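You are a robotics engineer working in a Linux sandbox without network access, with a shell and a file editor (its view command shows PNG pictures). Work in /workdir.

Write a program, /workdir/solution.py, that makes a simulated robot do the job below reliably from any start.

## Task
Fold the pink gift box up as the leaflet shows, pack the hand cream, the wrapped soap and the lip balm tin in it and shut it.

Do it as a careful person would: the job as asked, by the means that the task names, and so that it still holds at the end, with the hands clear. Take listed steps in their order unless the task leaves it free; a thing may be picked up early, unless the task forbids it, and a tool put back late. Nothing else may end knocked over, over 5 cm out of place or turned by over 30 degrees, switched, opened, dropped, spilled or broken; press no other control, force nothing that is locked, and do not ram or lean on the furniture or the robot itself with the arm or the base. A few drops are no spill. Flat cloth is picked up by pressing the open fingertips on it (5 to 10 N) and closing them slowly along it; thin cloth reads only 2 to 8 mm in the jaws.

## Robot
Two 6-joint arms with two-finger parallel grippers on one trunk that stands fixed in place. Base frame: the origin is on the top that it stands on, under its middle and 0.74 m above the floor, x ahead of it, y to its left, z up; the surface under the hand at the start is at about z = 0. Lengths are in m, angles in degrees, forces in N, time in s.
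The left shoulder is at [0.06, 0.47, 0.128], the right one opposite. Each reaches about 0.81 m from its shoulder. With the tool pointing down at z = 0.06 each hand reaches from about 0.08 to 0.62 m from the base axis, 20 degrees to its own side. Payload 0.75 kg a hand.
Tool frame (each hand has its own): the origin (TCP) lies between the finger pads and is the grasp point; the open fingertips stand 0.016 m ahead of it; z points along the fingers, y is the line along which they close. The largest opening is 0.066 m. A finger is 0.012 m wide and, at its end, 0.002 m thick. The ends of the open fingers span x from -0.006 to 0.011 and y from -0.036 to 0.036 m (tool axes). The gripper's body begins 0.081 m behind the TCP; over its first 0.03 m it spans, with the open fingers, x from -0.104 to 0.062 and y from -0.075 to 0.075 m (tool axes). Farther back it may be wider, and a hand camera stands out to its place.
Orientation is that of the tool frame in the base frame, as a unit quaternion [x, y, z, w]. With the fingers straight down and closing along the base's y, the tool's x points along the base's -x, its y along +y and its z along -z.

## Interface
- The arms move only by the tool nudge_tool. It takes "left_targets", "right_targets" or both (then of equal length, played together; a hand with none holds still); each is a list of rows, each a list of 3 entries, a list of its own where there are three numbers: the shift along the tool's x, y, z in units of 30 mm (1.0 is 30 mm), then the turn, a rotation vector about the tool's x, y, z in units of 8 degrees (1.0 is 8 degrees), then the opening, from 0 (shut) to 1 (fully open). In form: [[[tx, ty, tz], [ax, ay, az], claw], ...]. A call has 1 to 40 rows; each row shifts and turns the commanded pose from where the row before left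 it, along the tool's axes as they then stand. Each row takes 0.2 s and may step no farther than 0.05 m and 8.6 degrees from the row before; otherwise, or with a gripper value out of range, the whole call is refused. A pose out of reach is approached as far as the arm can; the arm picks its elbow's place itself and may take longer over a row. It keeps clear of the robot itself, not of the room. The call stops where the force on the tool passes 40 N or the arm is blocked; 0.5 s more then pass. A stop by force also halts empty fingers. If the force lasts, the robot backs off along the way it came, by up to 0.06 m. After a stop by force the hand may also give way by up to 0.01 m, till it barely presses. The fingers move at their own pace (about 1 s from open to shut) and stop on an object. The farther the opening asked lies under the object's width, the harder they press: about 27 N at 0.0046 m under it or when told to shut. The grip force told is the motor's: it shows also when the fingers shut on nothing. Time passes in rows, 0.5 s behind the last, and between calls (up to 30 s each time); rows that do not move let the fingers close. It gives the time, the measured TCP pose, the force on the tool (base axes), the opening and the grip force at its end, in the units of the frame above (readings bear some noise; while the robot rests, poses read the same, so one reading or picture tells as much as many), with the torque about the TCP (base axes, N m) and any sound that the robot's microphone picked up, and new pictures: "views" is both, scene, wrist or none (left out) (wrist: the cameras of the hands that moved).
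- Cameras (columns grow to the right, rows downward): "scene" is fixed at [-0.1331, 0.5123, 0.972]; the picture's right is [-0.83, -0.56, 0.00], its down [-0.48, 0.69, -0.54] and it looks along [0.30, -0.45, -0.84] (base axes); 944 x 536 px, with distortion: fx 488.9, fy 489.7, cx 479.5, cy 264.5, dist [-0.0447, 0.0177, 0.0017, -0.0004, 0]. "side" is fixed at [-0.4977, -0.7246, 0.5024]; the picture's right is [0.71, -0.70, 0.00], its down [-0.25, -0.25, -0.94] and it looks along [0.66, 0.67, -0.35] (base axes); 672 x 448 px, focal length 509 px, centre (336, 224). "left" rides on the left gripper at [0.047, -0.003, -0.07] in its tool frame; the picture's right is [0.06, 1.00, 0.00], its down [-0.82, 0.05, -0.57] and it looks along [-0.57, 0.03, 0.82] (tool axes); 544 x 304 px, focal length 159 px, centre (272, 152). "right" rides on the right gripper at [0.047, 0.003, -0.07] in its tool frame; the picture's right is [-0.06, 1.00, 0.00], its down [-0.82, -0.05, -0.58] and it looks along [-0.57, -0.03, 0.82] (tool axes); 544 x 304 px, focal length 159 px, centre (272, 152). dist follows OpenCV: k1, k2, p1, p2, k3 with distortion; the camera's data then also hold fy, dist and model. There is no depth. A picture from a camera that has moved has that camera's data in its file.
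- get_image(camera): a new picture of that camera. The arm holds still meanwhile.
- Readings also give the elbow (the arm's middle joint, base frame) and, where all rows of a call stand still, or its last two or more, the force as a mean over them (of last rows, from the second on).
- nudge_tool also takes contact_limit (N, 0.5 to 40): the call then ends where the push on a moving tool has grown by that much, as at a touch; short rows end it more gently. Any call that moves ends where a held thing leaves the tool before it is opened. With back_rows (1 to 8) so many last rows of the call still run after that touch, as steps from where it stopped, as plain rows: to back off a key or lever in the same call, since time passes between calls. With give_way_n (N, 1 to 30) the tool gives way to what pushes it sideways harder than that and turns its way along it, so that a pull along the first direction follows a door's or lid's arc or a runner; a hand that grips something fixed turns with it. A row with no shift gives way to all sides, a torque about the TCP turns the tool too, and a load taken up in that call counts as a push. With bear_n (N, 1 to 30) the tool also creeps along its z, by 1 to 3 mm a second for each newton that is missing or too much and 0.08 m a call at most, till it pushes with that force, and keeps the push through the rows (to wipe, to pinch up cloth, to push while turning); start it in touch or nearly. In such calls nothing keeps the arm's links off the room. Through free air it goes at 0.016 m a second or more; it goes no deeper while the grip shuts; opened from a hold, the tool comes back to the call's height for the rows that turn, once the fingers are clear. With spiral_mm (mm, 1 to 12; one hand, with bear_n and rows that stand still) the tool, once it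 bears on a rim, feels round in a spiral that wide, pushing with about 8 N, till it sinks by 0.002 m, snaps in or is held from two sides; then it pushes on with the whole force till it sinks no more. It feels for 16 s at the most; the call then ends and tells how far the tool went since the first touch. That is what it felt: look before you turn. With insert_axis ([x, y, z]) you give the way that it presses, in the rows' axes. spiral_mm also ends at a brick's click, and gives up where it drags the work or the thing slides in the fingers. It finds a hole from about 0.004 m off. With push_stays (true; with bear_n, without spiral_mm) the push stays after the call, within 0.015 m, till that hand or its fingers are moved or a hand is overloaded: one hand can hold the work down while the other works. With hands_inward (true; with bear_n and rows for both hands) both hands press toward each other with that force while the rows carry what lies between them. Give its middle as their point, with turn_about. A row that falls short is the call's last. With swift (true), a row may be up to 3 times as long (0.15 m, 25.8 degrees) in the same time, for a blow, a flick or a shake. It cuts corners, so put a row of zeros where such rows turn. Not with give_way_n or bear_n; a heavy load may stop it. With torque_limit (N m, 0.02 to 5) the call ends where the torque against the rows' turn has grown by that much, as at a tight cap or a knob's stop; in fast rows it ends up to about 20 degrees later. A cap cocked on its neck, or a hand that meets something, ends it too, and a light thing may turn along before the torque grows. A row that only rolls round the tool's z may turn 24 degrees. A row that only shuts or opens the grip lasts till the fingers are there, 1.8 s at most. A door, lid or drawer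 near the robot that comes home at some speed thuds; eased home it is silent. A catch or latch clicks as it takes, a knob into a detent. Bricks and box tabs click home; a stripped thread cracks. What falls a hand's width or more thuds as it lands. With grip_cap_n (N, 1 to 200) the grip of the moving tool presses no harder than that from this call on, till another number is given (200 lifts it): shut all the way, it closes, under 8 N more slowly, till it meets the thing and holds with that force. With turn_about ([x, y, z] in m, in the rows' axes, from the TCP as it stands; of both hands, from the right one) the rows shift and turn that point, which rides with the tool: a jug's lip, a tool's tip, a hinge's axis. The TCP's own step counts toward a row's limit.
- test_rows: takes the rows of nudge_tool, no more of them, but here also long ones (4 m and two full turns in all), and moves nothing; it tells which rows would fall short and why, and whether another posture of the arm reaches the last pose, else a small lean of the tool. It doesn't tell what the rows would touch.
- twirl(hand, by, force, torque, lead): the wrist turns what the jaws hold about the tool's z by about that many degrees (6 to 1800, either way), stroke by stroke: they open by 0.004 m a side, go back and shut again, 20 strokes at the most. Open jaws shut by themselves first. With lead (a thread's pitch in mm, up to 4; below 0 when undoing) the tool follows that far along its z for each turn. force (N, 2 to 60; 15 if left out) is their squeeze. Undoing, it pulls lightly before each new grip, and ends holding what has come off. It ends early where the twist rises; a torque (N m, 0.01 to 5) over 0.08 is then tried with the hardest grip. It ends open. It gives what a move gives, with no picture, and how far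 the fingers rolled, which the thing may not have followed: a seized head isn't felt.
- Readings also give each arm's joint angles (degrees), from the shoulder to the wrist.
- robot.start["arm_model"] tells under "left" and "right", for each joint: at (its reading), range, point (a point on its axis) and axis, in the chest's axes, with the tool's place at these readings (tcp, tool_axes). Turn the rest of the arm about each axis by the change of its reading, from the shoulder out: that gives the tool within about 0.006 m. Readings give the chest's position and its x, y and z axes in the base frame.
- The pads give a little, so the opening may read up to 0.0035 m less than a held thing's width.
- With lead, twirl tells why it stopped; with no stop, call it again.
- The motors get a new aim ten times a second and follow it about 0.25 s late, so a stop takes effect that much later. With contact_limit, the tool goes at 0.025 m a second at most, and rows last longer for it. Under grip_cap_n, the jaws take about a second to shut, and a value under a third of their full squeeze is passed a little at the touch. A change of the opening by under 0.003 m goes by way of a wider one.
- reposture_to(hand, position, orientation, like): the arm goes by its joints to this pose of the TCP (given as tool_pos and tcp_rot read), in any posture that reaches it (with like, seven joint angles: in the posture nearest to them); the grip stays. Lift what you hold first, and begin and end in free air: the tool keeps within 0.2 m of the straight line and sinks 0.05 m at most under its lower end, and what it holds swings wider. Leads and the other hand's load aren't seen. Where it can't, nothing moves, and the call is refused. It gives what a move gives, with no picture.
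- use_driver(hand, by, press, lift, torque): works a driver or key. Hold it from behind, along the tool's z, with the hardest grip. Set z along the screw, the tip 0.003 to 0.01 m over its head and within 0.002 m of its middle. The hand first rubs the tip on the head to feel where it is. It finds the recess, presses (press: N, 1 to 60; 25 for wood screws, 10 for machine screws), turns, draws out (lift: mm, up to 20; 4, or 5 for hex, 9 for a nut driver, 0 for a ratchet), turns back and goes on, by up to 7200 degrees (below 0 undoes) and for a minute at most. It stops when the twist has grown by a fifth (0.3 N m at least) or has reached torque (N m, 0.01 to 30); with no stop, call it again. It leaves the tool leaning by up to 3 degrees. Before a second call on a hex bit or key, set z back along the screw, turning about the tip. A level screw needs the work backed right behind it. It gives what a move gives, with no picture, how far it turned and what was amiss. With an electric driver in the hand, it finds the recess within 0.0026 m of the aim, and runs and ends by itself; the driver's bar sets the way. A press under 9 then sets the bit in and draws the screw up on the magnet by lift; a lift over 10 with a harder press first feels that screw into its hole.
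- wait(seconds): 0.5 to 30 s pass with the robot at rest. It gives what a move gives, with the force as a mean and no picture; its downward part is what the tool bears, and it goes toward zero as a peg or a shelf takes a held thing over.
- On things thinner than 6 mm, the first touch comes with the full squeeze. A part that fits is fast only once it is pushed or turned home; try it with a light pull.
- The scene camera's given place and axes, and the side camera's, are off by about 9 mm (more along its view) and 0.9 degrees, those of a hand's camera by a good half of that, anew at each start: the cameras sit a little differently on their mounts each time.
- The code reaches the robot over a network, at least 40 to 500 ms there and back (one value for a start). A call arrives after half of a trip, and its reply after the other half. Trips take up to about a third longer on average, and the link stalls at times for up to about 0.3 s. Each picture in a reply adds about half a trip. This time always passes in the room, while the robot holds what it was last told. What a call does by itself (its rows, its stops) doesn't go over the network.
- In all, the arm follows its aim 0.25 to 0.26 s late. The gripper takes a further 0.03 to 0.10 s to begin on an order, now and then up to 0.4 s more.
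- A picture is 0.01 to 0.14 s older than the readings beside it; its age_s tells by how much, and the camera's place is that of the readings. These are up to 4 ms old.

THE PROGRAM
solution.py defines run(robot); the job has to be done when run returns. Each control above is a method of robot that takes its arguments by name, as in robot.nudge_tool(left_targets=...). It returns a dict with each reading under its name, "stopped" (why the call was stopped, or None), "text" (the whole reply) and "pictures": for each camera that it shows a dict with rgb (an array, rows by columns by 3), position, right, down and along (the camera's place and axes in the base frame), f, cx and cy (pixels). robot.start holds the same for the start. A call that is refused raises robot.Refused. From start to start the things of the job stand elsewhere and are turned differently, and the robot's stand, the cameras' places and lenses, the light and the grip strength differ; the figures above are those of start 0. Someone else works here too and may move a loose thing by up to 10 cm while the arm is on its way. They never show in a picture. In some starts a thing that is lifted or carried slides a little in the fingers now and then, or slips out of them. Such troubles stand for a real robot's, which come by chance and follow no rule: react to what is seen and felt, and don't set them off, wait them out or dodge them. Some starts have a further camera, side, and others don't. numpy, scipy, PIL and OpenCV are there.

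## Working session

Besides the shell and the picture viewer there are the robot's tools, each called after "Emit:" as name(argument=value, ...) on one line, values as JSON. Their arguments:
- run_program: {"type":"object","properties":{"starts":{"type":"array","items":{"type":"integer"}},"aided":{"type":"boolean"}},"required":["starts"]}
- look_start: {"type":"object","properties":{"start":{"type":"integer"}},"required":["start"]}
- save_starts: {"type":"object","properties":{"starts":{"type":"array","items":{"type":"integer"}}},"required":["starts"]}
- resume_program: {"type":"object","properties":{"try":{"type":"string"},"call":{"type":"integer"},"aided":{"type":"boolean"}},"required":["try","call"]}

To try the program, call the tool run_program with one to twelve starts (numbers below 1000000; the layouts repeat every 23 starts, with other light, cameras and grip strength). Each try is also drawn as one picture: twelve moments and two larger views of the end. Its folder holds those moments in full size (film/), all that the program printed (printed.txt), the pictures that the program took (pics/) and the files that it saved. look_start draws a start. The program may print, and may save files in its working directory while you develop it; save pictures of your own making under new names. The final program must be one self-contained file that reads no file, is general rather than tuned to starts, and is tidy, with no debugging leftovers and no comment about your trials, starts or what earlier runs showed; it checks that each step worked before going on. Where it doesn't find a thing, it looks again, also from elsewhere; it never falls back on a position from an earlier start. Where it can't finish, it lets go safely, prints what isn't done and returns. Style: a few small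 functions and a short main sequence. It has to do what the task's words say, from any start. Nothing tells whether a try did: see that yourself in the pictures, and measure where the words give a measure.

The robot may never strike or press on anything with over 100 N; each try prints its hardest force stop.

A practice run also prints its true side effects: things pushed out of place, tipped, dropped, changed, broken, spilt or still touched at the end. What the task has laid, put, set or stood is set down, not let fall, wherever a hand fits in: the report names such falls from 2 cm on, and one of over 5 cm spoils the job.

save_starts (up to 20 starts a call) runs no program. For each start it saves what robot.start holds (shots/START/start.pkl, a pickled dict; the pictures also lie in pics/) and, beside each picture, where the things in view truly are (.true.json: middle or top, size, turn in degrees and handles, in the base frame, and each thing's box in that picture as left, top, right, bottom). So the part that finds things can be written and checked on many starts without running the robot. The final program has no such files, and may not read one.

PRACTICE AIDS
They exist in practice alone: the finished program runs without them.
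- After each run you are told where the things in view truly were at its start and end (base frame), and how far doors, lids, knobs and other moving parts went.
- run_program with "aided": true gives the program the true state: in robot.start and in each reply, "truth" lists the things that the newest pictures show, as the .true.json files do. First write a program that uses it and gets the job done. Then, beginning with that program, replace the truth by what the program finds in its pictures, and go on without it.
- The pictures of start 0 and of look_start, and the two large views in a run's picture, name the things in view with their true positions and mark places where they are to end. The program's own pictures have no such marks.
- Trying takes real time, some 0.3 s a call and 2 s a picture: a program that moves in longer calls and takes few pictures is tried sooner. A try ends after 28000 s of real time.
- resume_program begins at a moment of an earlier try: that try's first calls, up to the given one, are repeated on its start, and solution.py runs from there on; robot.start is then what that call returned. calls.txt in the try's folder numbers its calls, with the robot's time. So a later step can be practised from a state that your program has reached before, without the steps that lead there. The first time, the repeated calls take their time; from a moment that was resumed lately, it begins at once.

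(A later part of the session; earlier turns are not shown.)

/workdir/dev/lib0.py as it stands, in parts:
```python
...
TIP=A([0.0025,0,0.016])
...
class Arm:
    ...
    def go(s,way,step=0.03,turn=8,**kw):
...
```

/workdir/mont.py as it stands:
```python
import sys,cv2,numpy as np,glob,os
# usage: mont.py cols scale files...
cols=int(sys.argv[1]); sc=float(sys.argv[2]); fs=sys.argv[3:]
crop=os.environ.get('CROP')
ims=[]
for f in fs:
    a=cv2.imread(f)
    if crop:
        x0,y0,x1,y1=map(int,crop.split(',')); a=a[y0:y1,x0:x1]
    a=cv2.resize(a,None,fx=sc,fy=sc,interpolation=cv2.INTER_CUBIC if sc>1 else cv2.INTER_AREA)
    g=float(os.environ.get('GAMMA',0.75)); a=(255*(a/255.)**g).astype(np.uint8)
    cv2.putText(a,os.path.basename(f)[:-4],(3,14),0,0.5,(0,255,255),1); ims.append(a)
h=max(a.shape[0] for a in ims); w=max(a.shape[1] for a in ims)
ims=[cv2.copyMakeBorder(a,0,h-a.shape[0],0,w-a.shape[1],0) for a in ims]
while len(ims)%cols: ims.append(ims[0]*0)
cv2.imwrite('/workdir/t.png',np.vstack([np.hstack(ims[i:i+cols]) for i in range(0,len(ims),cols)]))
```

Emit:
run_program(starts=[5,8], aided=true)

```text
start 5: the program ran to its end; ended at 191 s after 111 calls; force stops 0; side effects: none; picture: runs/005_start5/film.png
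truly, at the start (base frame, m): pink gift box middle [0.166, -0.078, 0.002], turned -175.0 degrees; hand cream middle [0.233, 0.257, 0.019], turned -99.0 degrees; pink gift box inside top [0.166, -0.079, 0.003], turned -175.0 degrees; wrapped soap middle [0.16, 0.268, 0.019], turned -99.0 degrees; lip balm tin middle [0.085, 0.28, 0.019], turned -99.0 degrees; pink gift box left front ear middle [0.264, 0.043, 0.002], turned to -0.0 degrees (shut 90.0, open 0.0); pink gift box left side middle [0.273, -0.069, 0.002], turned to -0.0 degrees (shut 90.0, open 0.0); gift box leaflet middle [0.501, 0.029, 0.133], turned -83.0 degrees; pink gift box front wall middle [0.157, 0.034, 0.002], turned to -0.0 degrees (shut 90.0, open 0.0); pink gift box wall top middle [0.155, 0.063, 0.002], turned to -0.0 degrees (shut 90.0, open 0.0); pink gift box inner wall middle [0.153, 0.091, 0.002], turned to -0.0 degrees (shut 90.0, open 0.0); pink gift box left back ear middle [0.282, -0.181, 0.002], turned to 0.0 degrees (shut 90.0, open 0.0); pink gift box back wall middle [0.175, -0.19, 0.002], turned to -0.0 degrees (shut 90.0, open 0.0); pink gift box right front ear middle [0.05, 0.026, 0.002], turned to -0.0 degrees (shut 90.0, open 0.0); pink gift box right side middle [0.059, -0.086, 0.002], turned to -0.0 degrees (shut 90.0, open 0.0); gift goods board middle [0.158, 0.268, 0.005], turned -99.0 degrees
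truly, at the end (base frame, m): pink gift box middle [0.147, -0.074, 0.002], turned -177.0 degrees; hand cream middle [0.233, 0.257, 0.019], turned -99.0 degrees; pink gift box inside top [0.147, -0.075, 0.003], turned -177.0 degrees; wrapped soap middle [0.16, 0.268, 0.019], turned -99.0 degrees; lip balm tin middle [0.085, 0.28, 0.019], turned -99.0 degrees; gift goods board middle [0.158, 0.268, 0.005], turned -99.0 degrees; pink gift box inner wall middle [0.138, 0.096, 0.002], turned to -0.0 degrees (shut 90.0, open 0.0); pink gift box left lid wing middle [0.256, -0.291, 0.002], turned to 0.0 degrees (shut 90.0, open 0.0); pink gift box wall top middle [0.139, 0.067, 0.002], turned to 0.0 degrees (shut 90.0, open 0.0); pink gift box left front ear middle [0.248, 0.045, 0.002], turned to 0.0 degrees (shut 90.0, open 0.0); pink gift box left back ear middle [0.26, -0.179, 0.002], turned to 0.1 degrees (shut 90.0, open 0.0); pink gift box front wall middle [0.141, 0.038, 0.002], turned to 0.0 degrees (shut 90.0, open 0.0)
truly, parts that move: pink gift box left front ear turns from 90 (shut) to 0 (open) degrees: -0 at the start, -0 to -0 on the way, 0 at the end; pink gift box left side turns from 90 (shut) to 0 (open) degrees: -0 at the start, -0 to 0.7 on the way, 0.7 at the end; pink gift box front wall turns from 90 (shut) to 0 (open) degrees: -0 at the start, -0 to -0 on the way, 0 at the end; pink gift box wall top turns from 90 (shut) to 0 (open) degrees: -0 at the start, -0 to -0 on the way, 0 at the end; pink gift box inner wall turns from 90 (shut) to 0 (open) degrees: -0 at the start, -0 to -0 on the way, -0 at the end; pink gift box left back ear turns from 90 (shut) to 0 (open) degrees: 0 at the start, 0 to 0.1 on the way, 0.1 at the end; pink gift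 box back wall turns from 90 (shut) to 0 (open) degrees: -0 at the start, -0 to -0 on the way, 0 at the end; pink gift box right front ear turns from 90 (shut) to 0 (open) degrees: -0 at the start, -0 to 0.1 on the way, 0.1 at the end
 {'left side': 0.7, 'box': [0.147, -0.074, 0.002, -177.0, 0]}
 right t 127.6 tip [ 0.1 -0.   0.1] cmd [0.1 0.  0.1] F [ 0.2  2.5 -0.1] w 0.066 {'left side': 0.7, 'box': [0.147, -0.074, 0.002, -177.0, 0]}
 right t 130.7 tip [ 0.2 -0.2  0.2] cmd [ 0.1 -0.1  0.1] F [ 1.   2.  -0.8] w 0.066 {'left side': 0.7, 'box': [0.147, -0.074, 0.002, -177.0, 0]}
 right t 135.2 tip [ 0.2 -0.1  0.1] cmd [ 0.2 -0.1  0.1] F [-0.4 -1.5  1. ] w 0.066 {'left side': 0.7, 'box': [0.147, -0.074, 0.002, -177.0, 0]}
 right t 139.5 tip [ 0.2 -0.2  0.1] cmd [ 0.1 -0.1  0.1] F [ 1.2  2.  -0.8] w 0.066 {'left side': 0.7, 'box': [0.147, -0.074, 0.002, -177.0, 0]}
 right t 148.6 tip [0.2 0.  0.2] cmd [ 0.3 -0.   0.1] F [-2.  -2.1 -0.3] w 0.066 {'left side': 0.7, 'box': [0.147, -0.074, 0.002, -177.0, 0]}
 right t 151.7 tip [ 0.2 -0.1  0.1] cmd [ 0.1 -0.1  0. ] F [ 0.6  3.7 -0.3] w 0.066 {'left side': 0.7, 'box': [0.147, -0.074, 0.002, -177.0, 0]}
 right t 154.4 tip [ 0.2 -0.2  0.2] cmd [ 0.2 -0.2  0.1] F [ 1.   2.6 -0.6] w 0.066 {'left side': 0.7, 'box': [0.147, -0.074, 0.002, -177.0, 0]}
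 right t 157.3 tip [ 0.2 -0.1  0.1] cmd [ 0.2 -0.   0.1] F [-1.  -3.5 -0.8] w 0.066 {'left side': 0.7, 'box': [0.147, -0.074, 0.002, -177.0, 0]}
 right t 160.0 tip [ 0.2 -0.1  0.1] cmd [ 0.2 -0.1  0.1] F [2.2 3.2 0.9] w 0.066 {'left side': 0.7, 'box': [0.147, -0.074, 0.002, -177.0, 0]}
 right t 162.9 tip [ 0.3 -0.1  0.1] cmd [ 0.3 -0.2  0. ] F [-1.2 -0.9 -1.2] w 0.066 {'left side': 0.7, 'box': [0.147, -0.074, 0.002, -177.0, 0]}
 right t 165.8 tip [ 0.2 -0.1  0.1] cmd [ 0.2 -0.1  0.1] F [1.1 2.6 0.5] w 0.066 {'left side': 0.7, 'box': [0.147, -0.074, 0.002, -177.0, 0]}
 right t 168.7 tip [ 0.3 -0.   0.1] cmd [ 0.3 -0.1  0. ] F [-3.1 -3.  -1.3] w 0.066 {'left side': 0.7, 'box': [0.147, -0.074, 0.002, -177.0, 0]}
 right t 173.1 tip [ 0.2 -0.   0.1] cmd [ 0.2 -0.1  0. ] F [0.7 2.7 0.6] w 0.066 {'left side': 0.7, 'box': [0.147, -0.074, 0.002, -177.0, 0]}
 right t 176.4 tip [ 0.2 -0.   0.1] cmd [ 0.2 -0.   0.1] F [-2.2 -4.2 -0.9] w 0.066 {'left side': 0.7, 'box': [0.147, -0.074, 0.002, -177.0, 0]}
 right t 181.2 tip [0.2 0.  0.1] cmd [0.2 0.  0.1] F [0.4 3.9 0. ] w 0.066 {'left side': 0.7, 'box': [0.147, -0.074, 0.002, -177.0, 0]}
 right t 184.5 tip [ 0.2 -0.1  0.1] cmd [ 0.2 -0.1  0.1] F [1.8 3.6 0.3] w 0.066 {'left side': 0.7, 'box': [0.147, -0.074, 0.002, -177.0, 0]}
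 right t 187.2 tip [ 0.3 -0.   0.2] cmd [ 0.3 -0.1  0.1] F [-2.2 -3.5 -0.9] w 0.066 {'left side': 0.7, 'box': [0.147, -0.074, 0.002, -177.0, 0]}

start 8: the program ran to its end; ended at 215 s after 111 calls; force stops 0; side effects: none; picture: runs/005_start8/film.png
truly, at the start (base frame, m): pink gift box middle [0.159, -0.063, 0.002], turned -169.0 degrees; hand cream middle [0.231, 0.315, 0.019], turned -74.0 degrees; pink gift box inside top [0.159, -0.064, 0.003], turned -169.0 degrees; wrapped soap middle [0.161, 0.295, 0.019], turned -74.0 degrees; lip balm tin middle [0.088, 0.274, 0.019], turned -74.0 degrees; pink gift box lid flap middle [0.22, -0.379, 0.002], turned to 0.0 degrees (shut 90.0, open 0.0); pink gift box left lid wing middle [0.296, -0.263, 0.002], turned to 0.0 degrees (shut 90.0, open 0.0); pink gift box lid middle [0.2, -0.278, 0.002], turned to 0.0 degrees (shut 90.0, open 0.0); gift goods board middle [0.159, 0.294, 0.005], turned -74.0 degrees; pink gift box right lid wing middle [0.106, -0.3, 0.002], turned to 0.0 degrees (shut 90.0, open 0.0); pink gift box left back ear middle [0.285, -0.152, 0.002], turned to 0.0 degrees (shut 90.0, open 0.0); pink gift box left front ear middle [0.243, 0.068, 0.002], turned to -0.0 degrees (shut 90.0, open 0.0); pink gift box back wall middle [0.18, -0.173, 0.002], turned to -0.0 degrees (shut 90.0, open 0.0); pink gift box inner wall middle [0.127, 0.104, 0.002], turned to -0.0 degrees (shut 90.0, open 0.0); gift box leaflet middle [0.505, 0.035, 0.133], turned -94.0 degrees; pink gift box wall top middle [0.133, 0.076, 0.002], turned to -0.0 degrees (shut 90.0, open 0.0)
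truly, at the end (base frame, m): pink gift box middle [0.149, -0.052, 0.002], turned -168.0 degrees; hand cream middle [0.231, 0.315, 0.019], turned -74.0 degrees; pink gift box inside top [0.149, -0.054, 0.003], turned -168.0 degrees; wrapped soap middle [0.161, 0.295, 0.019], turned -74.0 degrees; lip balm tin middle [0.088, 0.274, 0.019], turned -74.0 degrees; gift goods board middle [0.159, 0.294, 0.005], turned -74.0 degrees; pink gift box left front ear middle [0.23, 0.081, 0.002], turned to 0.0 degrees (shut 90.0, open 0.0); pink gift box inner wall middle [0.113, 0.114, 0.002], turned to -0.0 degrees (shut 90.0, open 0.0); pink gift box wall top middle [0.119, 0.086, 0.002], turned to -0.0 degrees (shut 90.0, open 0.0); pink gift box front wall middle [0.125, 0.058, 0.002], turned to 0.0 degrees (shut 90.0, open 0.0); gift box leaflet middle [0.505, 0.035, 0.133], turned -94.0 degrees; pink gift box left side middle [0.254, -0.029, 0.002], turned to 0.7 degrees (shut 90.0, open 0.0); pink gift box left lid wing middle [0.291, -0.249, 0.002], turned to 0.0 degrees (shut 90.0, open 0.0); pink gift box right front ear middle [0.021, 0.035, 0.002], turned to 0.0 degrees (shut 90.0, open 0.0); pink gift box lid flap middle [0.217, -0.366, 0.002], turned to 0.0 degrees (shut 90.0, open 0.0); pink gift box left back ear middle [0.277, -0.138, 0.002], turned to 0.1 degrees (shut 90.0, open 0.0)
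truly, parts that move: pink gift box lid flap turns from 90 (shut) to 0 (open) degrees: 0 at the start, 0 to 0 on the way, 0 at the end; pink gift box left lid wing turns from 90 (shut) to 0 (open) degrees: 0 at the start, 0 to 0 on the way, 0 at the end; pink gift box lid turns from 90 (shut) to 0 (open) degrees: 0 at the start, 0 to 0 on the way, -0 at the end; pink gift box right lid wing turns from 90 (shut) to 0 (open) degrees: 0 at the start, 0 to 0 on the way, 0 at the end; pink gift box left back ear turns from 90 (shut) to 0 (open) degrees: 0 at the start, 0 to 0.1 on the way, 0.1 at the end; pink gift box left front ear turns from 90 (shut) to 0 (open) degrees: -0 at the start, -0 to -0 on the way, 0 at the end; pink gift box back wall turns from 90 (shut) to 0 (open) degrees: -0 at the start, -0 to -0 on the way, 0 at the end; pink gift box inner wall turns from 90 (shut) to 0 (open) degrees: -0 at the start, -0 to -0 on the way, -0 at the end
side': 0.7, 'box': [0.149, -0.052, 0.002, -168.0, 0]}
 right t 143.1 tip [ 0.1 -0.   0.1] cmd [0.1 0.  0.1] F [0.8 3.9 0.5] w 0.0661 {'left side': 0.7, 'box': [0.149, -0.052, 0.002, -168.0, 0]}
 right t 146.7 tip [ 0.2 -0.2  0.2] cmd [ 0.1 -0.1  0.1] F [1.6 3.  0.1] w 0.0661 {'left side': 0.7, 'box': [0.149, -0.052, 0.002, -168.0, 0]}
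 right t 151.6 tip [ 0.2 -0.1  0.1] cmd [ 0.2 -0.1  0.1] F [ 0.5 -0.4  1.4] w 0.0661 {'left side': 0.7, 'box': [0.149, -0.052, 0.002, -168.0, 0]}
 right t 156.4 tip [ 0.2 -0.2  0.1] cmd [ 0.1 -0.1  0.1] F [2.1 1.4 0.8] w 0.0661 {'left side': 0.7, 'box': [0.149, -0.052, 0.002, -168.0, 0]}
 right t 166.0 tip [0.2 0.  0.2] cmd [ 0.3 -0.   0.1] F [-1.4 -3.  -0.9] w 0.0661 {'left side': 0.7, 'box': [0.149, -0.052, 0.002, -168.0, 0]}
 right t 169.6 tip [ 0.2 -0.1  0.1] cmd [ 0.1 -0.1  0. ] F [ 1.3  3.2 -0.1] w 0.0661 {'left side': 0.7, 'box': [0.149, -0.052, 0.002, -168.0, 0]}
 right t 172.8 tip [ 0.2 -0.1  0.2] cmd [ 0.2 -0.1  0.1] F [ 0.8  2.4 -0.7] w 0.0661 {'left side': 0.7, 'box': [0.149, -0.052, 0.002, -168.0, 0]}
 right t 176.2 tip [ 0.2 -0.   0.1] cmd [ 0.2 -0.   0.1] F [-1.1 -4.1 -1.3] w 0.0661 {'left side': 0.7, 'box': [0.149, -0.052, 0.002, -168.0, 0]}
 right t 179.4 tip [ 0.2 -0.1  0.1] cmd [ 0.2 -0.1  0.1] F [1.9 3.3 0. ] w 0.0661 {'left side': 0.7, 'box': [0.149, -0.052, 0.002, -168.0, 0]}
 right t 182.8 tip [ 0.3 -0.1  0.1] cmd [ 0.3 -0.2  0. ] F [-2.7 -1.7 -0.2] w 0.0661 {'left side': 0.7, 'box': [0.149, -0.052, 0.002, -168.0, 0]}
 right t 186.1 tip [ 0.2 -0.1  0.1] cmd [ 0.2 -0.1  0.1] F [1.  2.8 0.4] w 0.0661 {'left side': 0.7, 'box': [0.149, -0.052, 0.002, -168.0, 0]}
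 right t 189.6 tip [ 0.3 -0.   0.1] cmd [ 0.3 -0.   0. ] F [-2.4 -4.7 -0.6] w 0.0661 {'left side': 0.7, 'box': [0.149, -0.052, 0.002, -168.0, 0]}
 right t 194.4 tip [ 0.2 -0.   0.1] cmd [ 0.2 -0.   0. ] F [1.5 2.7 0.3] w 0.0661 {'left side': 0.7, 'box': [0.149, -0.052, 0.002, -168.0, 0]}
 right t 198.2 tip [ 0.2 -0.   0.1] cmd [ 0.2 -0.   0.1] F [-2.7 -4.3 -1. ] w 0.0661 {'left side': 0.7, 'box': [0.149, -0.052, 0.002, -168.0, 0]}
 right t 203.4 tip [0.2 0.  0.1] cmd [0.2 0.  0.1] F [1.2 4.3 1. ] w 0.0661 {'left side': 0.7, 'box': [0.149, -0.052, 0.002, -168.0, 0]}
 right t 207.1 tip [ 0.2 -0.1  0.1] cmd [ 0.2 -0.1  0.1] F [1.9 3.1 1.2] w 0.0661 {'left side': 0.7, 'box': [0.149, -0.052, 0.002, -168.0, 0]}
 right t 210.4 tip [ 0.3 -0.   0.2] cmd [ 0.3 -0.1  0.1] F [-3.  -3.3 -0.9] w 0.0661 {'left side': 0.7, 'box': [0.149, -0.052, 0.002, -168.0, 0]}
```

```bash
cd /workdir; cat > dev/an1.py <<'E'
import pickle,sys,numpy as np
from scipy.spatial.transform import Rotation as Rot
np.set_printoptions(precision=1,suppress=True,linewidth=200)
st,LOG=pickle.load(open(sys.argv[1],'rb'))
base=set(st)|{'left_mean force','right_mean force'}
for i,(n,p,R,r) in enumerate(LOG):
    e=(np.array(r[n+'_tool_pos'])-p)*1000; Rm=Rot.from_quat(r[n+'_tcp_rot']).as_matrix()
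    ex=[l for l in r['text'].split('\n') if l.split(':')[0] not in base and 'allow a turn' not in l]
    if ex or i%6==0: print(i,n,e,np.degrees(Rot.from_matrix(Rm@R.T).as_rotvec()),r[n+'_joint angles'],ex)
E
python3 dev/an1.py runs/005_start5/log.pkl | cut -c1-330
```

```text
0 right [ 1.  -1.7 -3.1] [0.9 0.5 0.2] [15.4, -19.2, 0.0, 103.1, 0.4, 96.9, 15.1] []
2 left [ 1.  25.1 18.3] [ 1.7  1.5 -2.5] [71.9, 8.9, 0.0, 112.3, -5.1, 32.7, 174.5] ['left hand out of reach, approached as far as the arm can: row 7 (row 7: joint 6 at its end (1 is at the shoulder); short by 0.029 m and 3.0 degrees)']
6 left [ 3.1 20.5  4.2] [ 2.6  1.7 -2.5] [67.4, 22.7, 0.0, 89.7, 20.1, 60.3, 156.4] []
12 left [-3.2 24.  -5.1] [ 3.3  2.  -2.7] [73.2, 33.5, 0.0, 73.8, 12.3, 40.6, 110.0] []
18 left [ 3.6 20.5  6.3] [ 2.9  1.4 -2.2] [78.0, 13.1, 0.0, 98.2, 0.1, 50.7, 131.5] []
24 left [  9.2 -62.6 -15.4] [-15.8  15.9   4.2] [77.5, 28.7, 0.0, 80.9, 8.3, 38.0, 175.6] ['left hand out of reach, approached as far as the arm can: row 2 (row 2: joint 6 at its end (1 is at the shoulder); short by 0.012 m and 4.0 degrees)']
30 left [ -8.1 -65.  -38.3] [-17.2  15.8   3.4] [52.5, 36.6, 0.0, 93.5, 87.6, 54.2, -27.7] []
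31 left [ 11.5 -19.   -6.9] [-18.8  16.4   6.9] [57.7, 68.9, 0.0, 16.7, 56.7, 72.6, 20.7] ['left hand out of reach, approached as far as the arm can: row 5 (row 5: joint 2 at its end (1 is at the shoulder); short by 0.008 m and 1.0 degrees)']
36 left [ -9.5 -44.9 -20.3] [-17.6  16.5   6.8] [76.9, 25.4, 0.0, 107.1, 116.3, 16.5, -76.8] []
39 left [ -7.  -28.5 -19. ] [-18.  18.  10.] [55.3, 69.5, 0.0, 25.0, 60.0, 75.0, -43.1] ['left hand out of reach, approached as far as the arm can: row 9 (row 9: joint 2 at its end (1 is at the shoulder); short by 0.006 m and 3.0 degrees)']
42 left [  0.5 -28.3 -24.5] [-16.   18.5   9.5] [63.6, 48.1, 0.0, 67.5, 73.8, 38.6, -34.4] []
48 left [-22.8 -25.3 -65.3] [-16.5  18.7   9.3] [59.1, 27.2, 0.0, 105.4, 90.0, 27.1, -107.5] []
54 left [-14.2 -29.7 -23.4] [-18.   18.1   9.6] [65.6, 42.0, 0.0, 66.3, 24.7, 43.5, -20.9] []
57 right [ 23.1 -25.6  80. ] [-3.8 -8.1 25. ] [66.0, -13.9, 0.0, 124.9, 11.6, 43.0, 175.0] ['right hand out of reach, approached as far as the arm can: row 4 (row 4: joint 6 at its end (1 is at the shoulder); short by 0.012 m and 4.0 degrees)']
60 right [-13.4   2.2  77. ] [-4.1 -8.2 25.1] [59.0, 14.7, 0.0, 85.8, 24.8, 75.9, 169.2] []
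66 right [ 8.3  9.6 84.5] [-4.2 -7.6 24.9] [66.2, 3.8, 0.0, 101.9, -8.4, 56.5, 110.8] []
72 right [ 36.7 -21.5  73.2] [-4.9 -7.5 25. ] [46.2, -10.3, 0.0, 121.7, 38.9, 66.2, 99.7] []
77 right [ 35.8 -20.6  68.2] [-3.5 -9.  27.8] [64.2, -12.8, 0.0, 116.1, 9.9, 66.5, 175.2] ['right hand out of reach, approached as far as the arm can: row 6 (row 6: joint 6 at its end (1 is at the shoulder); short by 0.007 m and 3.0 degrees)']
78 right [ 36.5 -21.6  68.6] [-3.5 -8.8 27.6] [64.0, -12.8, 0.0, 116.2, 10.0, 66.7, 175.2] []
84 right [-38.4  28.8  82.6] [-3.2 -9.  27.3] [58.5, 8.8, 0.0, 98.2, 39.6, 44.9, -102.0] []
90 right [-15.9  -7.5  74. ] [-2.7 -9.2 27.2] [69.1, 16.3, 0.0, 85.5, 9.5, 77.9, -71.9] []
96 right [ 20.2 -22.1  67.8] [-3.8 -8.  27.1] [68.0, -14.1, 0.0, 126.1, 12.3, 40.4, -74.7] []
102 right [-19.7  15.   80.9] [-2.7 -9.3 27.4] [61.4, 32.7, 0.0, 61.1, 18.9, 99.2, 34.7] []
108 right [-13.1  42.8  89.8] [-3.1 -9.  27.4] [51.3, 28.5, 0.0, 58.9, 27.6, 100.7, -28.2] []
```

```bash
cd /workdir; cat > dev/vis0.py <<'E'
import pickle,sys,numpy as np,cv2
from scipy.spatial.transform import Rotation as Rot
from scipy.optimize import least_squares
from scipy.ndimage import map_coordinates
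A=np.array
np.set_printoptions(precision=1,suppress=True,linewidth=200)
half=[(0,-196.5),(29,-196.5),(30,-200),(61,-200),(62,-196.5),(76.5,-196.5),(80,-146),(85,-145.5),(121,-145.5),(131.3,-126),(131.3,-85),(132.7,-85),(132.7,82),(131.3,82),(131.3,120.5),(121,139.5),(85,139.5),(88,146),(98,154),(110,171),(120,188.5),(120,276),(78,293),(72,299),(60.5,342),(0,342)]
poly=A(half+[(-x,y) for x,y in half[::-1]],float)
def samples():
    P=[];N=[]
    for a,b in zip(poly,np.roll(poly,-1,0)):
        l=np.linalg.norm(b-a)
        if l<9: continue
        t=(b-a)/l
        for s in np.arange(2.5,l-2,4): P.append([*(a+t*s),3]); N.append([t[1],-t[0],0])
    return A(P)/1000,A(N)
PTS,NRM=samples()
def pinkness(rgb):
    a=cv2.GaussianBlur(rgb.astype(np.float32),(0,0),0.7)+4
    return np.log(a[...,2]/a[...,1])+0.25*np.log(a[...,0]/a[...,1]), a
def proj(c,Rc,pc,P):
    d=(P-pc)@Rc; z=np.maximum(d[...,2:],1e-3)
    return d[...,:2]/z*c['f']+[c['cx']-0.5,c['cy']-0.5]
def fit(c,Rc,pc):
    k,a=pinkness(c['rgb'])
    ok=cv2.erode(np.uint8((a[...,0]>1.17*a[...,1])&(a[...,0]>60)),np.ones((3,3)))
    ok=cv2.erode(cv2.morphologyEx(np.uint8((a[...,0]>1.12*a[...,1])&(a[...,0]>60)),cv2.MORPH_CLOSE,np.ones((5,5))),np.ones((5,5))).astype(float)
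    for rad in (20,14,8,4,3,2):
        u=proj(c,Rc,pc,PTS); T=np.cross(NRM,[0,0,1]); t=proj(c,Rc,pc,PTS+T*1e-3)-u; o=proj(c,Rc,pc,PTS+NRM*1e-3)-u
        n=np.c_[t[:,1],-t[:,0]]; n/=np.linalg.norm(n,axis=1)[:,None]+1e-9; n*=np.sign((n*o).sum(1))[:,None]
        s=np.arange(-rad,rad+0.01,0.1 if rad<4 else 0.5); U=u[:,None]+n[:,None]*s[:,None]
        g=lambda im,U,order=1:map_coordinates(im,[U[...,1],U[...,0]],order=order,cval=0)
        G=(g(k,U-n[:,None]*1.2,3)-g(k,U+n[:,None]*1.2,3))*(g(ok,U)>0.5)*(U>3).all(-1)*(U<[541,301]).all(-1)
        j=G.argmax(1); good=(G.max(1)>0.15)&(((PTS-pc)@Rc)[:,2]>0.02)
        M=U[np.arange(len(j)),j][good]; nn=n[good]; P=PTS[good]
        f=lambda x:((proj(c,Rot.from_rotvec(x[:3]).as_matrix()@Rc,pc+x[3:]*0.2,P)-M)*nn).sum(1)
        if good.sum()<30: return None
        r=least_squares(f,np.zeros(6),loss='cauchy',f_scale=rad/6)
        Rc=Rot.from_rotvec(r.x[:3]).as_matrix()@Rc; pc=pc+r.x[3:]*0.2
    return Rc,pc,good.sum(),np.median(abs(r.fun)),P,M,nn
if __name__=='__main__':
    st,LOG=pickle.load(open(sys.argv[1],'rb')); out=[]
    for i,(n,p,R,r) in enumerate(LOG):
        if n not in r['pictures']: continue
        c=r['pictures'][n]; b=[t for t in r['truth'] if t['name'].endswith('inside')]
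        if not b: continue
        b=b[0]; Rb=Rot.from_euler('z',b['yaw'],degrees=True).as_matrix(); pb=A(b['top'])*[1,1,0]
        Rc=Rb.T@np.c_[c['right'],c['down'],c['along']]; pc=Rb.T@(c['position']-pb)
        o=fit(c,Rc,pc)
        if o is None: continue
        Rm=Rot.from_quat(r[n+'_tcp_rot']).as_matrix(); tip=Rb.T@(A(r[n+'_tool_pos'])+Rm@[0,0,0.016]-pb)
        tt=o[0]@Rc.T@(tip-pc)+o[1]
        out.append((n,r[n+'_joint angles'],A(r[n+'_tool_pos']),Rm,{k:v for k,v in c.items() if k!='rgb'},Rb,pb,o))
        if len(out)%2: print(i,n,o[2],round(o[3],2),'dtip',Rb@(tt-tip)*1000,'drot(tool)',np.degrees(Rm.T@Rb@Rot.from_matrix(o[0]@Rc.T).as_rotvec()),r[n+'_joint angles'],b['top'][:2])
    pickle.dump(out,open(sys.argv[1]+'.fit','wb'))
E
python3 dev/vis0.py runs/005_start5/log.pkl;python3 dev/vis0.py runs/005_start8/log.pkl
```

```text
3 left 89 0.11 dtip [3.7 6.6 6.5] drot(tool) [ 0.2 -1.5  0.3] [71.9, 8.9, 0.0, 112.2, -5.1, 32.7, 174.5] [0.166, -0.079]
7 left 95 0.11 dtip [5.4 3.4 6.8] drot(tool) [-0.5 -0.9  0.1] [67.5, 22.6, 0.0, 89.9, 19.8, 60.4, 156.6] [0.166, -0.079]
11 left 138 0.18 dtip [ 2.5  3.6 10.1] drot(tool) [-0.6  0.8  0.4] [54.9, 35.7, 0.0, 64.1, 26.7, 79.9, 83.1] [0.166, -0.079]
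15 left 110 0.16 dtip [4.3 4.3 7.6] drot(tool) [-0.2  0.2  0.3] [67.3, 24.7, 0.0, 94.2, 50.2, 51.7, 86.6] [0.166, -0.079]
19 left 116 0.18 dtip [0.8 3.6 6.1] drot(tool) [-1.  -0.9  0.1] [78.1, 12.9, 0.0, 98.4, -0.2, 50.7, 131.6] [0.166, -0.079]
23 left 112 0.18 dtip [6.2 7.8 2.4] drot(tool) [ 0.6 -0.7  0.3] [77.3, 31.0, 0.0, 78.1, 17.3, 30.8, 173.6] [0.166, -0.079]
27 left 197 0.19 dtip [9.1 8.  8.2] drot(tool) [0.  0.7 0.6] [55.0, 56.4, 0.0, 51.9, 73.4, 64.4, 72.6] [0.166, -0.079]
32 left 100 0.13 dtip [ 2.4 13.9  8.8] drot(tool) [-0.5  0.4  0.7] [57.7, 68.9, 0.0, 16.7, 56.6, 72.6, 20.7] [0.166, -0.079]
36 left 142 0.11 dtip [-0.5  7.   4.9] drot(tool) [-0.1 -0.5  0.1] [76.9, 25.4, 0.0, 107.1, 116.3, 16.5, -76.8] [0.166, -0.079]
40 left 140 0.17 dtip [ 5.1 11.7  4.7] drot(tool) [0.5 0.4 0.6] [55.3, 69.6, 0.0, 24.8, 60.0, 75.0, -43.1] [0.166, -0.079]
44 left 150 0.11 dtip [3.7 5.4 7.9] drot(tool) [0.7 0.7 0.6] [58.7, 27.8, 0.0, 103.9, 81.7, 44.2, -37.3] [0.151, -0.08]
48 left 176 0.1 dtip [1.7 7.4 3.7] drot(tool) [ 0.7 -0.2  0.5] [59.1, 27.2, 0.0, 105.4, 90.0, 27.1, -107.5] [0.151, -0.08]
52 left 100 0.09 dtip [-7.1 13.3 11.2] drot(tool) [-0.1  0.   0.1] [69.9, 25.2, 0.0, 108.9, 98.5, 18.4, -26.3] [0.147, -0.075]
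58 right 158 0.11 dtip [ 4.7 -6.2 -1.1] drot(tool) [ 1.7 -0.5  0. ] [66.0, -13.9, 0.0, 124.9, 11.7, 42.9, 175.0] [0.147, -0.075]
62 right 144 0.19 dtip [4.7 0.8 4.4] drot(tool) [ 0.6  2.2 -1. ] [68.9, 9.3, 0.0, 97.6, 31.1, 60.7, 104.9] [0.147, -0.075]
66 right 81 0.1 dtip [ 4.  -0.1 -5.2] drot(tool) [ 1.9  0.2 -0.3] [66.2, 3.8, 0.0, 101.9, -8.4, 56.5, 110.8] [0.147, -0.075]
70 right 163 0.11 dtip [6.2 1.2 2.2] drot(tool) [ 1.6  1.8 -0.5] [64.8, 9.1, 0.0, 100.5, 22.2, 60.7, 114.2] [0.147, -0.075]
74 right 216 0.18 dtip [4.8 1.9 7.9] drot(tool) [-0.4  2.5 -1.4] [52.5, 18.2, 0.0, 83.6, 37.3, 73.2, 79.2] [0.147, -0.075]
78 right 140 0.16 dtip [ 2.6 -4.4 -0.9] drot(tool) [ 2.4 -0.8 -0.7] [64.0, -12.8, 0.0, 116.2, 10.0, 66.7, 175.2] [0.147, -0.075]
82 right 141 0.12 dtip [ 3.8 -0.9  1. ] drot(tool) [ 2.2  0.2 -0.6] [53.9, -12.5, 0.0, 125.3, 27.0, 57.5, 152.8] [0.147, -0.075]
87 right 140 0.15 dtip [-6.6 -2.9  1. ] drot(tool) [-1.7 -1.6 -0.2] [64.7, -5.4, 0.0, 117.4, 14.5, 54.9, -60.2] [0.147, -0.075]
91 right 142 0.2 dtip [-5.6 -9.5  2.1] drot(tool) [-1.1 -2.9 -1.1] [69.2, 16.6, 0.0, 85.1, 9.4, 78.1, -71.8] [0.147, -0.075]
95 right 110 0.09 dtip [-3.2  0.2  1.8] drot(tool) [-0.3 -2.4  0.1] [40.4, -4.2, 0.0, 119.1, 44.5, 45.6, -94.9] [0.147, -0.075]
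99 right 161 0.16 dtip [-4.2 -8.8  8. ] drot(tool) [ 0.2 -2.8 -1.7] [53.6, 28.2, 0.0, 69.8, 29.3, 86.7, -90.7] [0.147, -0.075]
103 right 140 0.17 dtip [-2.6  1.7  5.5] drot(tool) [-2.1  1.9 -2.4] [61.4, 32.9, 0.0, 60.7, 19.0, 99.6, 34.9] [0.147, -0.075]
107 right 121 0.1 dtip [-4.  -3.   3.9] drot(tool) [-3.  -1.3 -0.8] [63.3, 0.9, 0.0, 105.7, 23.2, 62.1, -30.6] [0.147, -0.075]
3 left 83 0.16 dtip [ -2.5   8.3 -17.2] drot(tool) [ 0.3 -1.2 -3.5] [71.6, 7.2, 0.0, 115.1, -5.5, 30.8, 174.0] [0.159, -0.064]
7 left 95 0.12 dtip [ -8.1  11.1 -13. ] drot(tool) [ 0.3 -0.4 -3.2] [67.1, 20.0, 0.0, 93.7, 20.4, 58.2, 155.7] [0.159, -0.064]
11 left 95 0.11 dtip [  9.4  -5.5 -16. ] drot(tool) [-2.2 -1.5 -4.2] [54.1, 33.6, 0.0, 67.7, 27.0, 78.5, 81.6] [0.159, -0.064]
15 left 64 0.1 dtip [ -0.8   5.3 -19.8] drot(tool) [ 1.  -0.7 -2.7] [67.0, 22.3, 0.0, 97.6, 51.4, 50.2, 84.7] [0.159, -0.064]
19 left 108 0.17 dtip [  7.4   9.6 -13.5] drot(tool) [ 0.1 -0.1 -3.4] [78.2, 10.4, 0.0, 102.3, -0.2, 48.4, 132.0] [0.159, -0.064]
23 left 126 0.19 dtip [ -7.8   4.  -19. ] drot(tool) [ 0.4  0.1 -3.2] [77.1, 28.8, 0.0, 81.9, 18.5, 28.7, 172.2] [0.159, -0.064]
27 left 205 0.17 dtip [ -1.6  -2.6 -19.8] drot(tool) [ 0.6 -0.2 -2.8] [54.4, 53.5, 0.0, 58.0, 75.4, 63.7, 68.7] [0.159, -0.064]
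32 left 102 0.11 dtip [  8.5 -14.   -8.6] drot(tool) [ 0.2 -0.6 -3. ] [57.7, 68.5, 0.0, 16.3, 56.5, 73.0, 20.2] [0.159, -0.064]
36 left 167 0.11 dtip [ 15.1 -16.    0.3] drot(tool) [ 0.1 -0.3 -3.1] [76.6, 24.2, 0.0, 107.7, 114.3, 16.6, -75.5] [0.159, -0.064]
40 left 131 0.12 dtip [  1.4 -19.4   2.3] drot(tool) [ 0.5 -0.4 -2.7] [55.3, 70.1, 0.0, 23.1, 59.5, 76.1, -42.9] [0.159, -0.064]
44 left 181 0.19 dtip [ 13.4 -16.4  -5.9] drot(tool) [ 0.2 -0.6 -3.1] [58.1, 27.0, 0.0, 104.1, 80.6, 44.7, -37.6] [0.158, -0.064]
48 left 147 0.1 dtip [  4.3 -19.7   6.9] drot(tool) [-0.2 -0.2 -3.1] [58.5, 26.5, 0.0, 105.8, 90.5, 27.7, -108.8] [0.158, -0.064]
52 left 133 0.1 dtip [14.4 -8.8 -7.9] drot(tool) [ 0.1 -0.6 -3.2] [69.4, 24.6, 0.0, 109.5, 97.8, 18.7, -26.8] [0.149, -0.054]
58 right 152 0.23 dtip [-5.2 -7.4  1. ] drot(tool) [-1.3  0.6 -2.4] [66.8, -12.0, 0.0, 123.1, 9.4, 44.1, 175.8] [0.149, -0.054]
62 right 155 0.2 dtip [ 4.3 -7.2 -1.7] drot(tool) [-1.5 -1.  -1.9] [69.6, 11.0, 0.0, 95.4, 29.1, 62.4, 105.8] [0.149, -0.054]
66 right 76 0.11 dtip [ 4.4 -2.1  4. ] drot(tool) [-1.2 -1.4 -1.9] [67.2, 5.6, 0.0, 99.7, -9.7, 58.0, 110.4] [0.149, -0.054]
70 right 188 0.19 dtip [ 2.8 -6.  -0.8] drot(tool) [-1.6 -1.4 -1.8] [65.1, 10.7, 0.0, 98.3, 20.8, 62.3, 114.5] [0.149, -0.054]
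74 right 173 0.27 dtip [ 5.  -5.2 -4.5] drot(tool) [-0.7 -1.9 -1.4] [53.8, 20.2, 0.0, 80.4, 35.2, 74.8, 80.9] [0.149, -0.054]
78 right 147 0.17 dtip [-2.6 -4.8  1.7] drot(tool) [-2.   0.  -1.8] [66.5, -10.2, 0.0, 113.3, 7.9, 67.4, 175.3] [0.149, -0.054]
82 right 152 0.23 dtip [-2.9 -8.9 -0.8] drot(tool) [-1.9 -0.3 -2. ] [56.6, -10.2, 0.0, 122.7, 24.8, 57.5, 153.2] [0.149, -0.054]
87 right 86 0.19 dtip [ 4.7 10.3  4.6] drot(tool) [-1.6 -0.5 -1.6] [66.6, -3.1, 0.0, 115.1, 12.8, 55.2, -60.5] [0.149, -0.054]
91 right 104 0.24 dtip [-4.6  5.3  3.6] drot(tool) [ 0.9  0.6 -1.3] [71.1, 19.0, 0.0, 81.9, 7.7, 79.5, -72.1] [0.149, -0.054]
95 right 96 0.17 dtip [-4.6  9.1  1.3] drot(tool) [-0.6  0.9 -1.6] [42.9, -2.1, 0.0, 116.2, 42.1, 45.6, -94.2] [0.149, -0.054]
99 right 135 0.18 dtip [-5.5  0.3  5.6] drot(tool) [ 1.1  1.7 -0.8] [56.2, 31.3, 0.0, 64.3, 27.4, 88.9, -89.7] [0.149, -0.054]
103 right 126 0.19 dtip [ 8.1  7.1 -1.5] drot(tool) [ 0.9 -0.9 -0.5] [63.9, 36.1, 0.0, 55.5, 17.3, 101.9, 35.2] [0.149, -0.054]
107 right 98 0.14 dtip [6.2 7.3 3. ] drot(tool) [-0.2 -0.1 -1.8] [65.7, 3.2, 0.0, 103.0, 20.9, 62.6, -30.0] [0.149, -0.054]
```

```bash
cd /workdir; cat > dev/an2.py <<'E'
import sys; sys.path.insert(0,'dev')
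from vis0 import *
def rv(a,t): return Rot.from_rotvec(A(a,float)*t).as_matrix()
AX=A([[0,0,1],[0,1,0],[0,1,0],[1,0,0],[0,1,0],[1,0,0]],float)
LK=A([[0,0,0],[0.05955,0,0.3],[0.2,0,0],[0.1,0,0],[0.1047,0,0],[0.095,0,0]])
END=A([[0,0,1],[0,1,0],[-1,0,0]],float)
def toq(n,j):
    q=np.radians(A(j)[[0,1,3,4,5,6]]-[0,0,90,0,0,0])
    return q*([-1,1,1,-1,1,-1] if n=='left' else 1)
def fk(n,q):
    p=A([0.06,0.47 if n=='left' else -0.47,0.128]); R=np.eye(3); P=[];W=[]
    for i in range(6):
        P.append(p);W.append(R@AX[i]); R=R@rv(AX[i],q[i]); p=p+R@LK[i]
    return p,R@END,A(P),A(W)
def grav(P,W,p):
    ms=[(1,0.8,(P[1]+P[2])/2),(2,0.8,(P[2]+P[4])/2),(4,0.9,P[4]*0.6+p*0.4)]
    return A([sum(m*np.cross(c-P[i],[0,0,-9.8])@W[i] for k,m,c in ms if k>=i) for i in range(6)])
if __name__=='__main__':
  for f in sys.argv[1:]:
    D=pickle.load(open(f+'.fit','rb'))
    e=A([fk(d[0],toq(d[0],d[1]))[0]-d[2] for d in D]); print('fk',e.mean(0)*1000,e.std(0)*1000)
    keys=sorted({tuple(d[6]) for d in D})
    K=[]
    for d in D:
        p,R,P,W=fk(d[0],toq(d[0],d[1])); K.append((P,W,grav(P,W,p)))
    for mode in (0,1,2,3):
        def res(x,full=False):
            out=[]
            for d,(P,W,g) in zip(D,K):
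                n,j,p,R,c,Rb,pb,o=d; y=x[:24] if n=='left' else x[24:48]; b=x[48:].reshape(-1,3)[keys.index(tuple(pb))]
                dq=y[6:12]*(mode>0)+y[12:18]*g*(mode>1)/3+y[18:24]*np.tanh(g*10)*(mode>2)
                dq=np.radians(dq); w=dq@W; dp=dq@np.cross(W,p-P)
                Rc=np.c_[c['right'],c['down'],c['along']]; Rm=rv(np.radians(y[:3]),1)@R.T@Rc; pm=R.T@(c['position']-p)+y[3:6]/1000
                Rb2=rv([0,0,1],np.radians(b[2]))@Rb; pb2=pb+[b[0]/1000,b[1]/1000,0]
                Rt=Rb2@o[0]@Rm.T; pt=Rb2@o[1]+pb2-Rt@pm
                out.append(np.r_[(pt-p-dp)*1000,3*np.degrees(Rot.from_matrix(Rt@R.T).as_rotvec()-w)])
            if full: return A(out)
            return np.r_[np.ravel(out),x[:48]*np.tile(np.r_[[.3]*3,[.1]*3,[.7]*6,[1]*12],2),x[48:]*3]
        r=least_squares(res,np.zeros(48+3*len(keys)),loss='soft_l1',max_nfev=8)
        E=res(r.x,True); print(mode,'res',np.median(abs(E),0)*1.48,E.std(0))
        for y in (r.x[:24],r.x[24:48]): print('   mount',y[:6],'off',y[6:12],'comp',y[12:18],'lash',y[18:24])
E
time python3 dev/an2.py runs/005_start5/log.pkl runs/005_start8/log.pkl; python3 mont.py 4 0.7 shots/{0,1,2,3,4,5,6,8}/pics/000_left.png
```

```text
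fk [-0. -0.  0.] [0.3 0.2 0.3]
0 res [2.1 2.  3.4 3.6 3.5 1.2] [2.2 3.2 3.3 2.9 3.  1.4]
   mount [-0.1  0.1  0.2  2.1 -2.4 -9.4] off [-0. -0.  0. -0.  0. -0.] comp [-0.  0.  0.  0.  0.  0.] lash [-0. -0. -0. -0.  0.  0.]
   mount [ 0.3 -0.1 -0.5 -0.4  5.5 -2.2] off [-0.  0. -0.  0.  0.  0.] comp [ 0. -0. -0. -0. -0.  0.] lash [-0. -0. -0. -0. -0.  0.]
1 res [1.1 1.5 1.3 0.9 0.9 0.7] [1.6 2.4 1.8 1.  1.1 0.9]
   mount [-0.1  0.1  0.7  3.  -2.1 -7.4] off [ 0.6 -0.2  0.3 -0.6  1.   0.5] comp [ 0.  0. -0. -0.  0. -0.] lash [-0.  0. -0. -0.  0. -0.]
   mount [ 0.  -0.3 -2.9  0.2  3.3  2.5] off [-1.5 -0.4  0.1  2.9  1.2 -0.1] comp [ 0. -0.  0.  0. -0.  0.] lash [ 0.  0. -0.  0.  0.  0.]
2 res [1.7 1.3 1.1 0.8 0.9 0.6] [1.9 2.6 1.8 1.  1.1 0.9]
   mount [-0.   0.1  1.1  3.6 -1.6 -5.2] off [ 0.7 -0.5 -0.3 -0.5  0.9  0.1] comp [ 0.   0.   0.7  0.2  1.2 -0. ] lash [-0. -0.  0.  0. -0.  0.]
   mount [ 0.  -0.2 -2.7  0.3  2.8  1.9] off [-1.3 -0.2  0.2  2.8  1.2 -0.2] comp [ 0.  -0.1 -0.  -0.1 -0.5 -0. ] lash [-0. -0. -0. -0. -0.  0.]
3 res [1.2 1.7 1.2 0.7 0.8 0.5] [1.6 2.5 1.8 1.  1.1 0.8]
   mount [-0.   0.1  1.   3.8 -2.1 -9. ] off [ 0.5  0.4 -1.  -0.3  0.8  0. ] comp [-0.  -0.3  1.3  0.2  0.5 -0. ] lash [ 0.   0.4 -0.6 -0.1  0.1  0. ]
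   mount [ 0.  -0.3 -3.   0.1  3.3  2.3] off [-1.5 -0.1  0.1  3.   1.3 -0.1] comp [ 0.  -0.1 -0.   0.  -0.2  0. ] lash [-0.  -0.1  0.   0.1 -0.1  0. ]
fk [-0. -0. -0.] [0.3 0.2 0.3]
0 res [1.2 2.1 2.8 1.  1.7 0.9] [2.5 3.  3.  2.2 2.3 1.4]
   mount [  0.2  -0.1  -3.  -18.1   0.9  13.1] off [ 0. -0.  0. -0. -0.  0.] comp [ 0. -0.  0. -0.  0. -0.] lash [-0.  0.  0.  0.  0.  0.]
   mount [-0.7 -0.5 -1.8 -7.  -4.  -1.4] off [-0.  0. -0. -0. -0.  0.] comp [-0. -0. -0. -0.  0.  0.] lash [-0.  0. -0.  0.  0. -0.]
1 res [3.7 5.7 1.9 1.3 1.  1.1] [3.4 5.8 4.  1.9 1.7 1.2]
   mount [ 0.3 -0.6 -1.1 -6.5  0.2  1.7] off [ 0.3  1.1 -0.5 -0.7 -0.1 -1.2] comp [-0.  0.  0.  0.  0. -0.] lash [-0.  0. -0. -0. -0.  0.]
   mount [-0.5 -0.5  0.4 -4.8 -1.7 -0.5] off [ 0.6 -0.2 -0.1 -1.6 -0.5 -0.8] comp [-0. -0.  0.  0.  0. -0.] lash [-0.  0. -0. -0. -0. -0.]
2 res [3.8 5.2 2.  1.4 1.  1.1] [3.4 5.8 3.8 1.9 1.7 1.2]
   mount [ 0.4 -0.5 -1.1 -6.6  0.3  1.8] off [ 0.3  1.4 -0.8 -0.7 -0.2 -1.2] comp [-0.  -0.1  0.4  0.3  0.2  0. ] lash [-0.  0.  0. -0.  0.  0.]
   mount [-0.5 -0.5  0.4 -4.9 -1.8 -0.5] off [ 0.6 -0.2  0.1 -1.5 -0.4 -0.9] comp [-0.  -0.  -0.1  0.3  0.   0. ] lash [ 0.  0. -0. -0. -0.  0.]
3 res [3.4 5.5 2.  1.4 1.  1. ] [3.4 5.8 3.7 1.9 1.7 1.2]
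   mount [ 0.4 -0.5 -1.2 -6.6  0.2  1.7] off [ 0.3  1.  -0.7 -0.8 -0.1 -1.3] comp [ 0.  -0.3  0.6  0.2  0.2  0. ] lash [ 0.   1.  -0.7  0.4  0.2 -0. ]
   mount [-0.5 -0.5  0.4 -4.8 -1.8 -0.3] off [ 0.6 -0.1  0.1 -1.3 -0.4 -0.9] comp [ 0.  -0.  -0.2  0.1 -0.  -0. ] lash [ 0.  -0.1  0.1  0.3  0.  -0. ]
real	0m25.969s
user	0m31.734s
sys	0m0.050s
```

View /workdir/t.png

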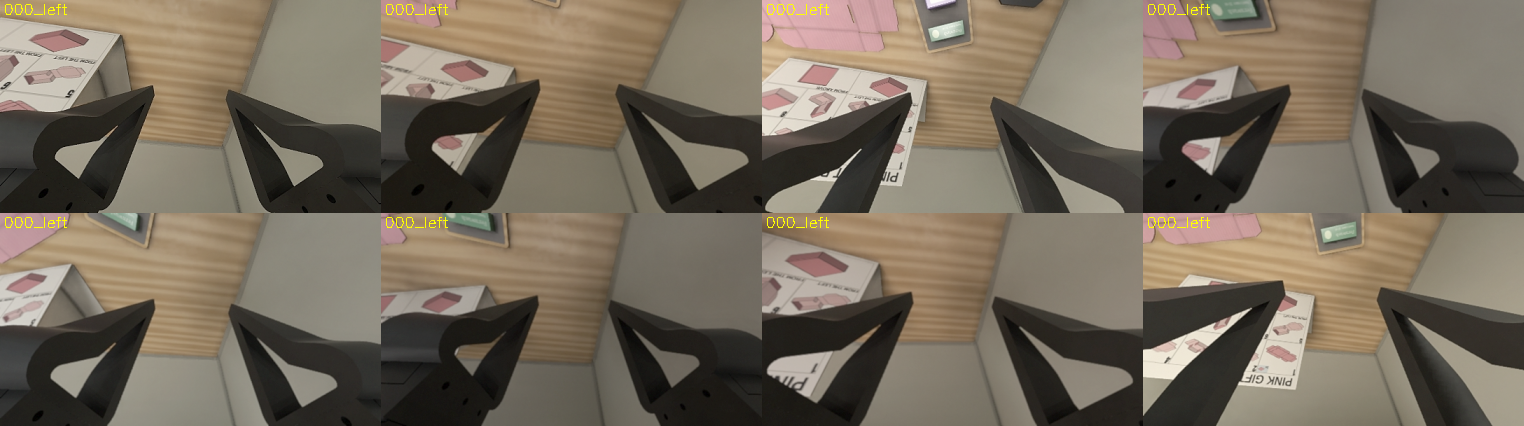

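```bash
cd /workdir/dev; cat > kin0.py <<'E'
AX=A([[0,0,1],[0,1,0],[0,1,0],[1,0,0],[0,1,0],[1,0,0]],float)
LK=A([[0,0,0],[0.05955,0,0.3],[0.2,0,0],[0.1,0,0],[0.1047,0,0],[0.095,0,0]])
END=A([[0,0,1],[0,1,0],[-1,0,0]],float)
def toq(n,j):
    q=A(j)[[0,1,3,4,5,6]]-[0,0,90,0,0,0]
    return q*([-1,1,1,-1,1,-1] if n=='left' else 1)
def fk(n,q):
    p=A([0.06,0.47 if n=='left' else -0.47,0.128]); R=np.eye(3); P=[];W=[]
    for i in range(6):
        P.append(p);W.append(R@AX[i]); R=R@rv(AX[i],q[i]); p=p+R@LK[i]
    return p,R@END,A(P),A(W)
def ik(n,p,R):
    w=p-R[:,2]*0.1997-[0.06,0.47 if n=='left' else -0.47,0.128]
    q1=np.arctan2(w[1],w[0]); r=np.hypot(w[0],w[1]); d=np.hypot(r,w[2]); l1=np.hypot(0.05955,0.3); l2=0.3; b=np.arctan2(0.3,0.05955)
    e1=np.arctan2(w[2],r)+np.arccos(np.clip((l1*l1+d*d-l2*l2)/(2*l1*d),-1,1)); e2=np.arctan2(w[2]-l1*np.sin(e1),r-l1*np.cos(e1))
    q2=b-e1; q3=-e2-q2
    M=(rv([0,0,1],np.degrees(q1))@rv([0,1,0],np.degrees(q2+q3))).T@R@END.T
    return np.degrees([q1,q2,q3,np.arctan2(M[1,0],-M[2,0]),np.arccos(M[0,0]),np.arctan2(M[0,1],M[0,2])])
E
cat > e3.py <<'E'
def run(robot):
    L,R=Arm(robot,'left'),Arm(robot,'right')
    rng=np.random.default_rng(1)
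    R.go([(A([0.3,-0.4,0.25]),)])
    for a,sg in ((L,1),(R,-1)):
        def to(q,n=1,hold=0):
            q0=ik(a.n,a.p,a.R); w=[]
            for i in list(range(1,n+1))+[n]*hold:
                p,Rr,_,_=fk(a.n,q0+(q-q0)*i/n); w.append((p+Rr@TIP,Rr))
            a.go(w)
        home=ik(a.n,a.p,a.R)
        for q0 in (A([-72*sg,25,-5,20,50,0.]),A([-72*sg,0,25,-30,30,0.])):
            to(q0,20)
            for k in (5,0,0,0.3,0.6,0.9,1.2,1.5,2,2.5,3,3,3,2.7,2.4,2.1,1.8,1.5,1,0.5,0,-5,0):
                to(q0+k*A([1,-1,-1,1,1,1]),2)
            for i in range(12): to(q0+rng.uniform(-1,1,6)*[5,4,4,10,10,10],6)
        to(home,20)
    pickle.dump((robot.start,LOG),open('log.pkl','wb'))
E
cat lib0.py kin0.py e3.py > ../solution.py
```

```text
(no output)
```

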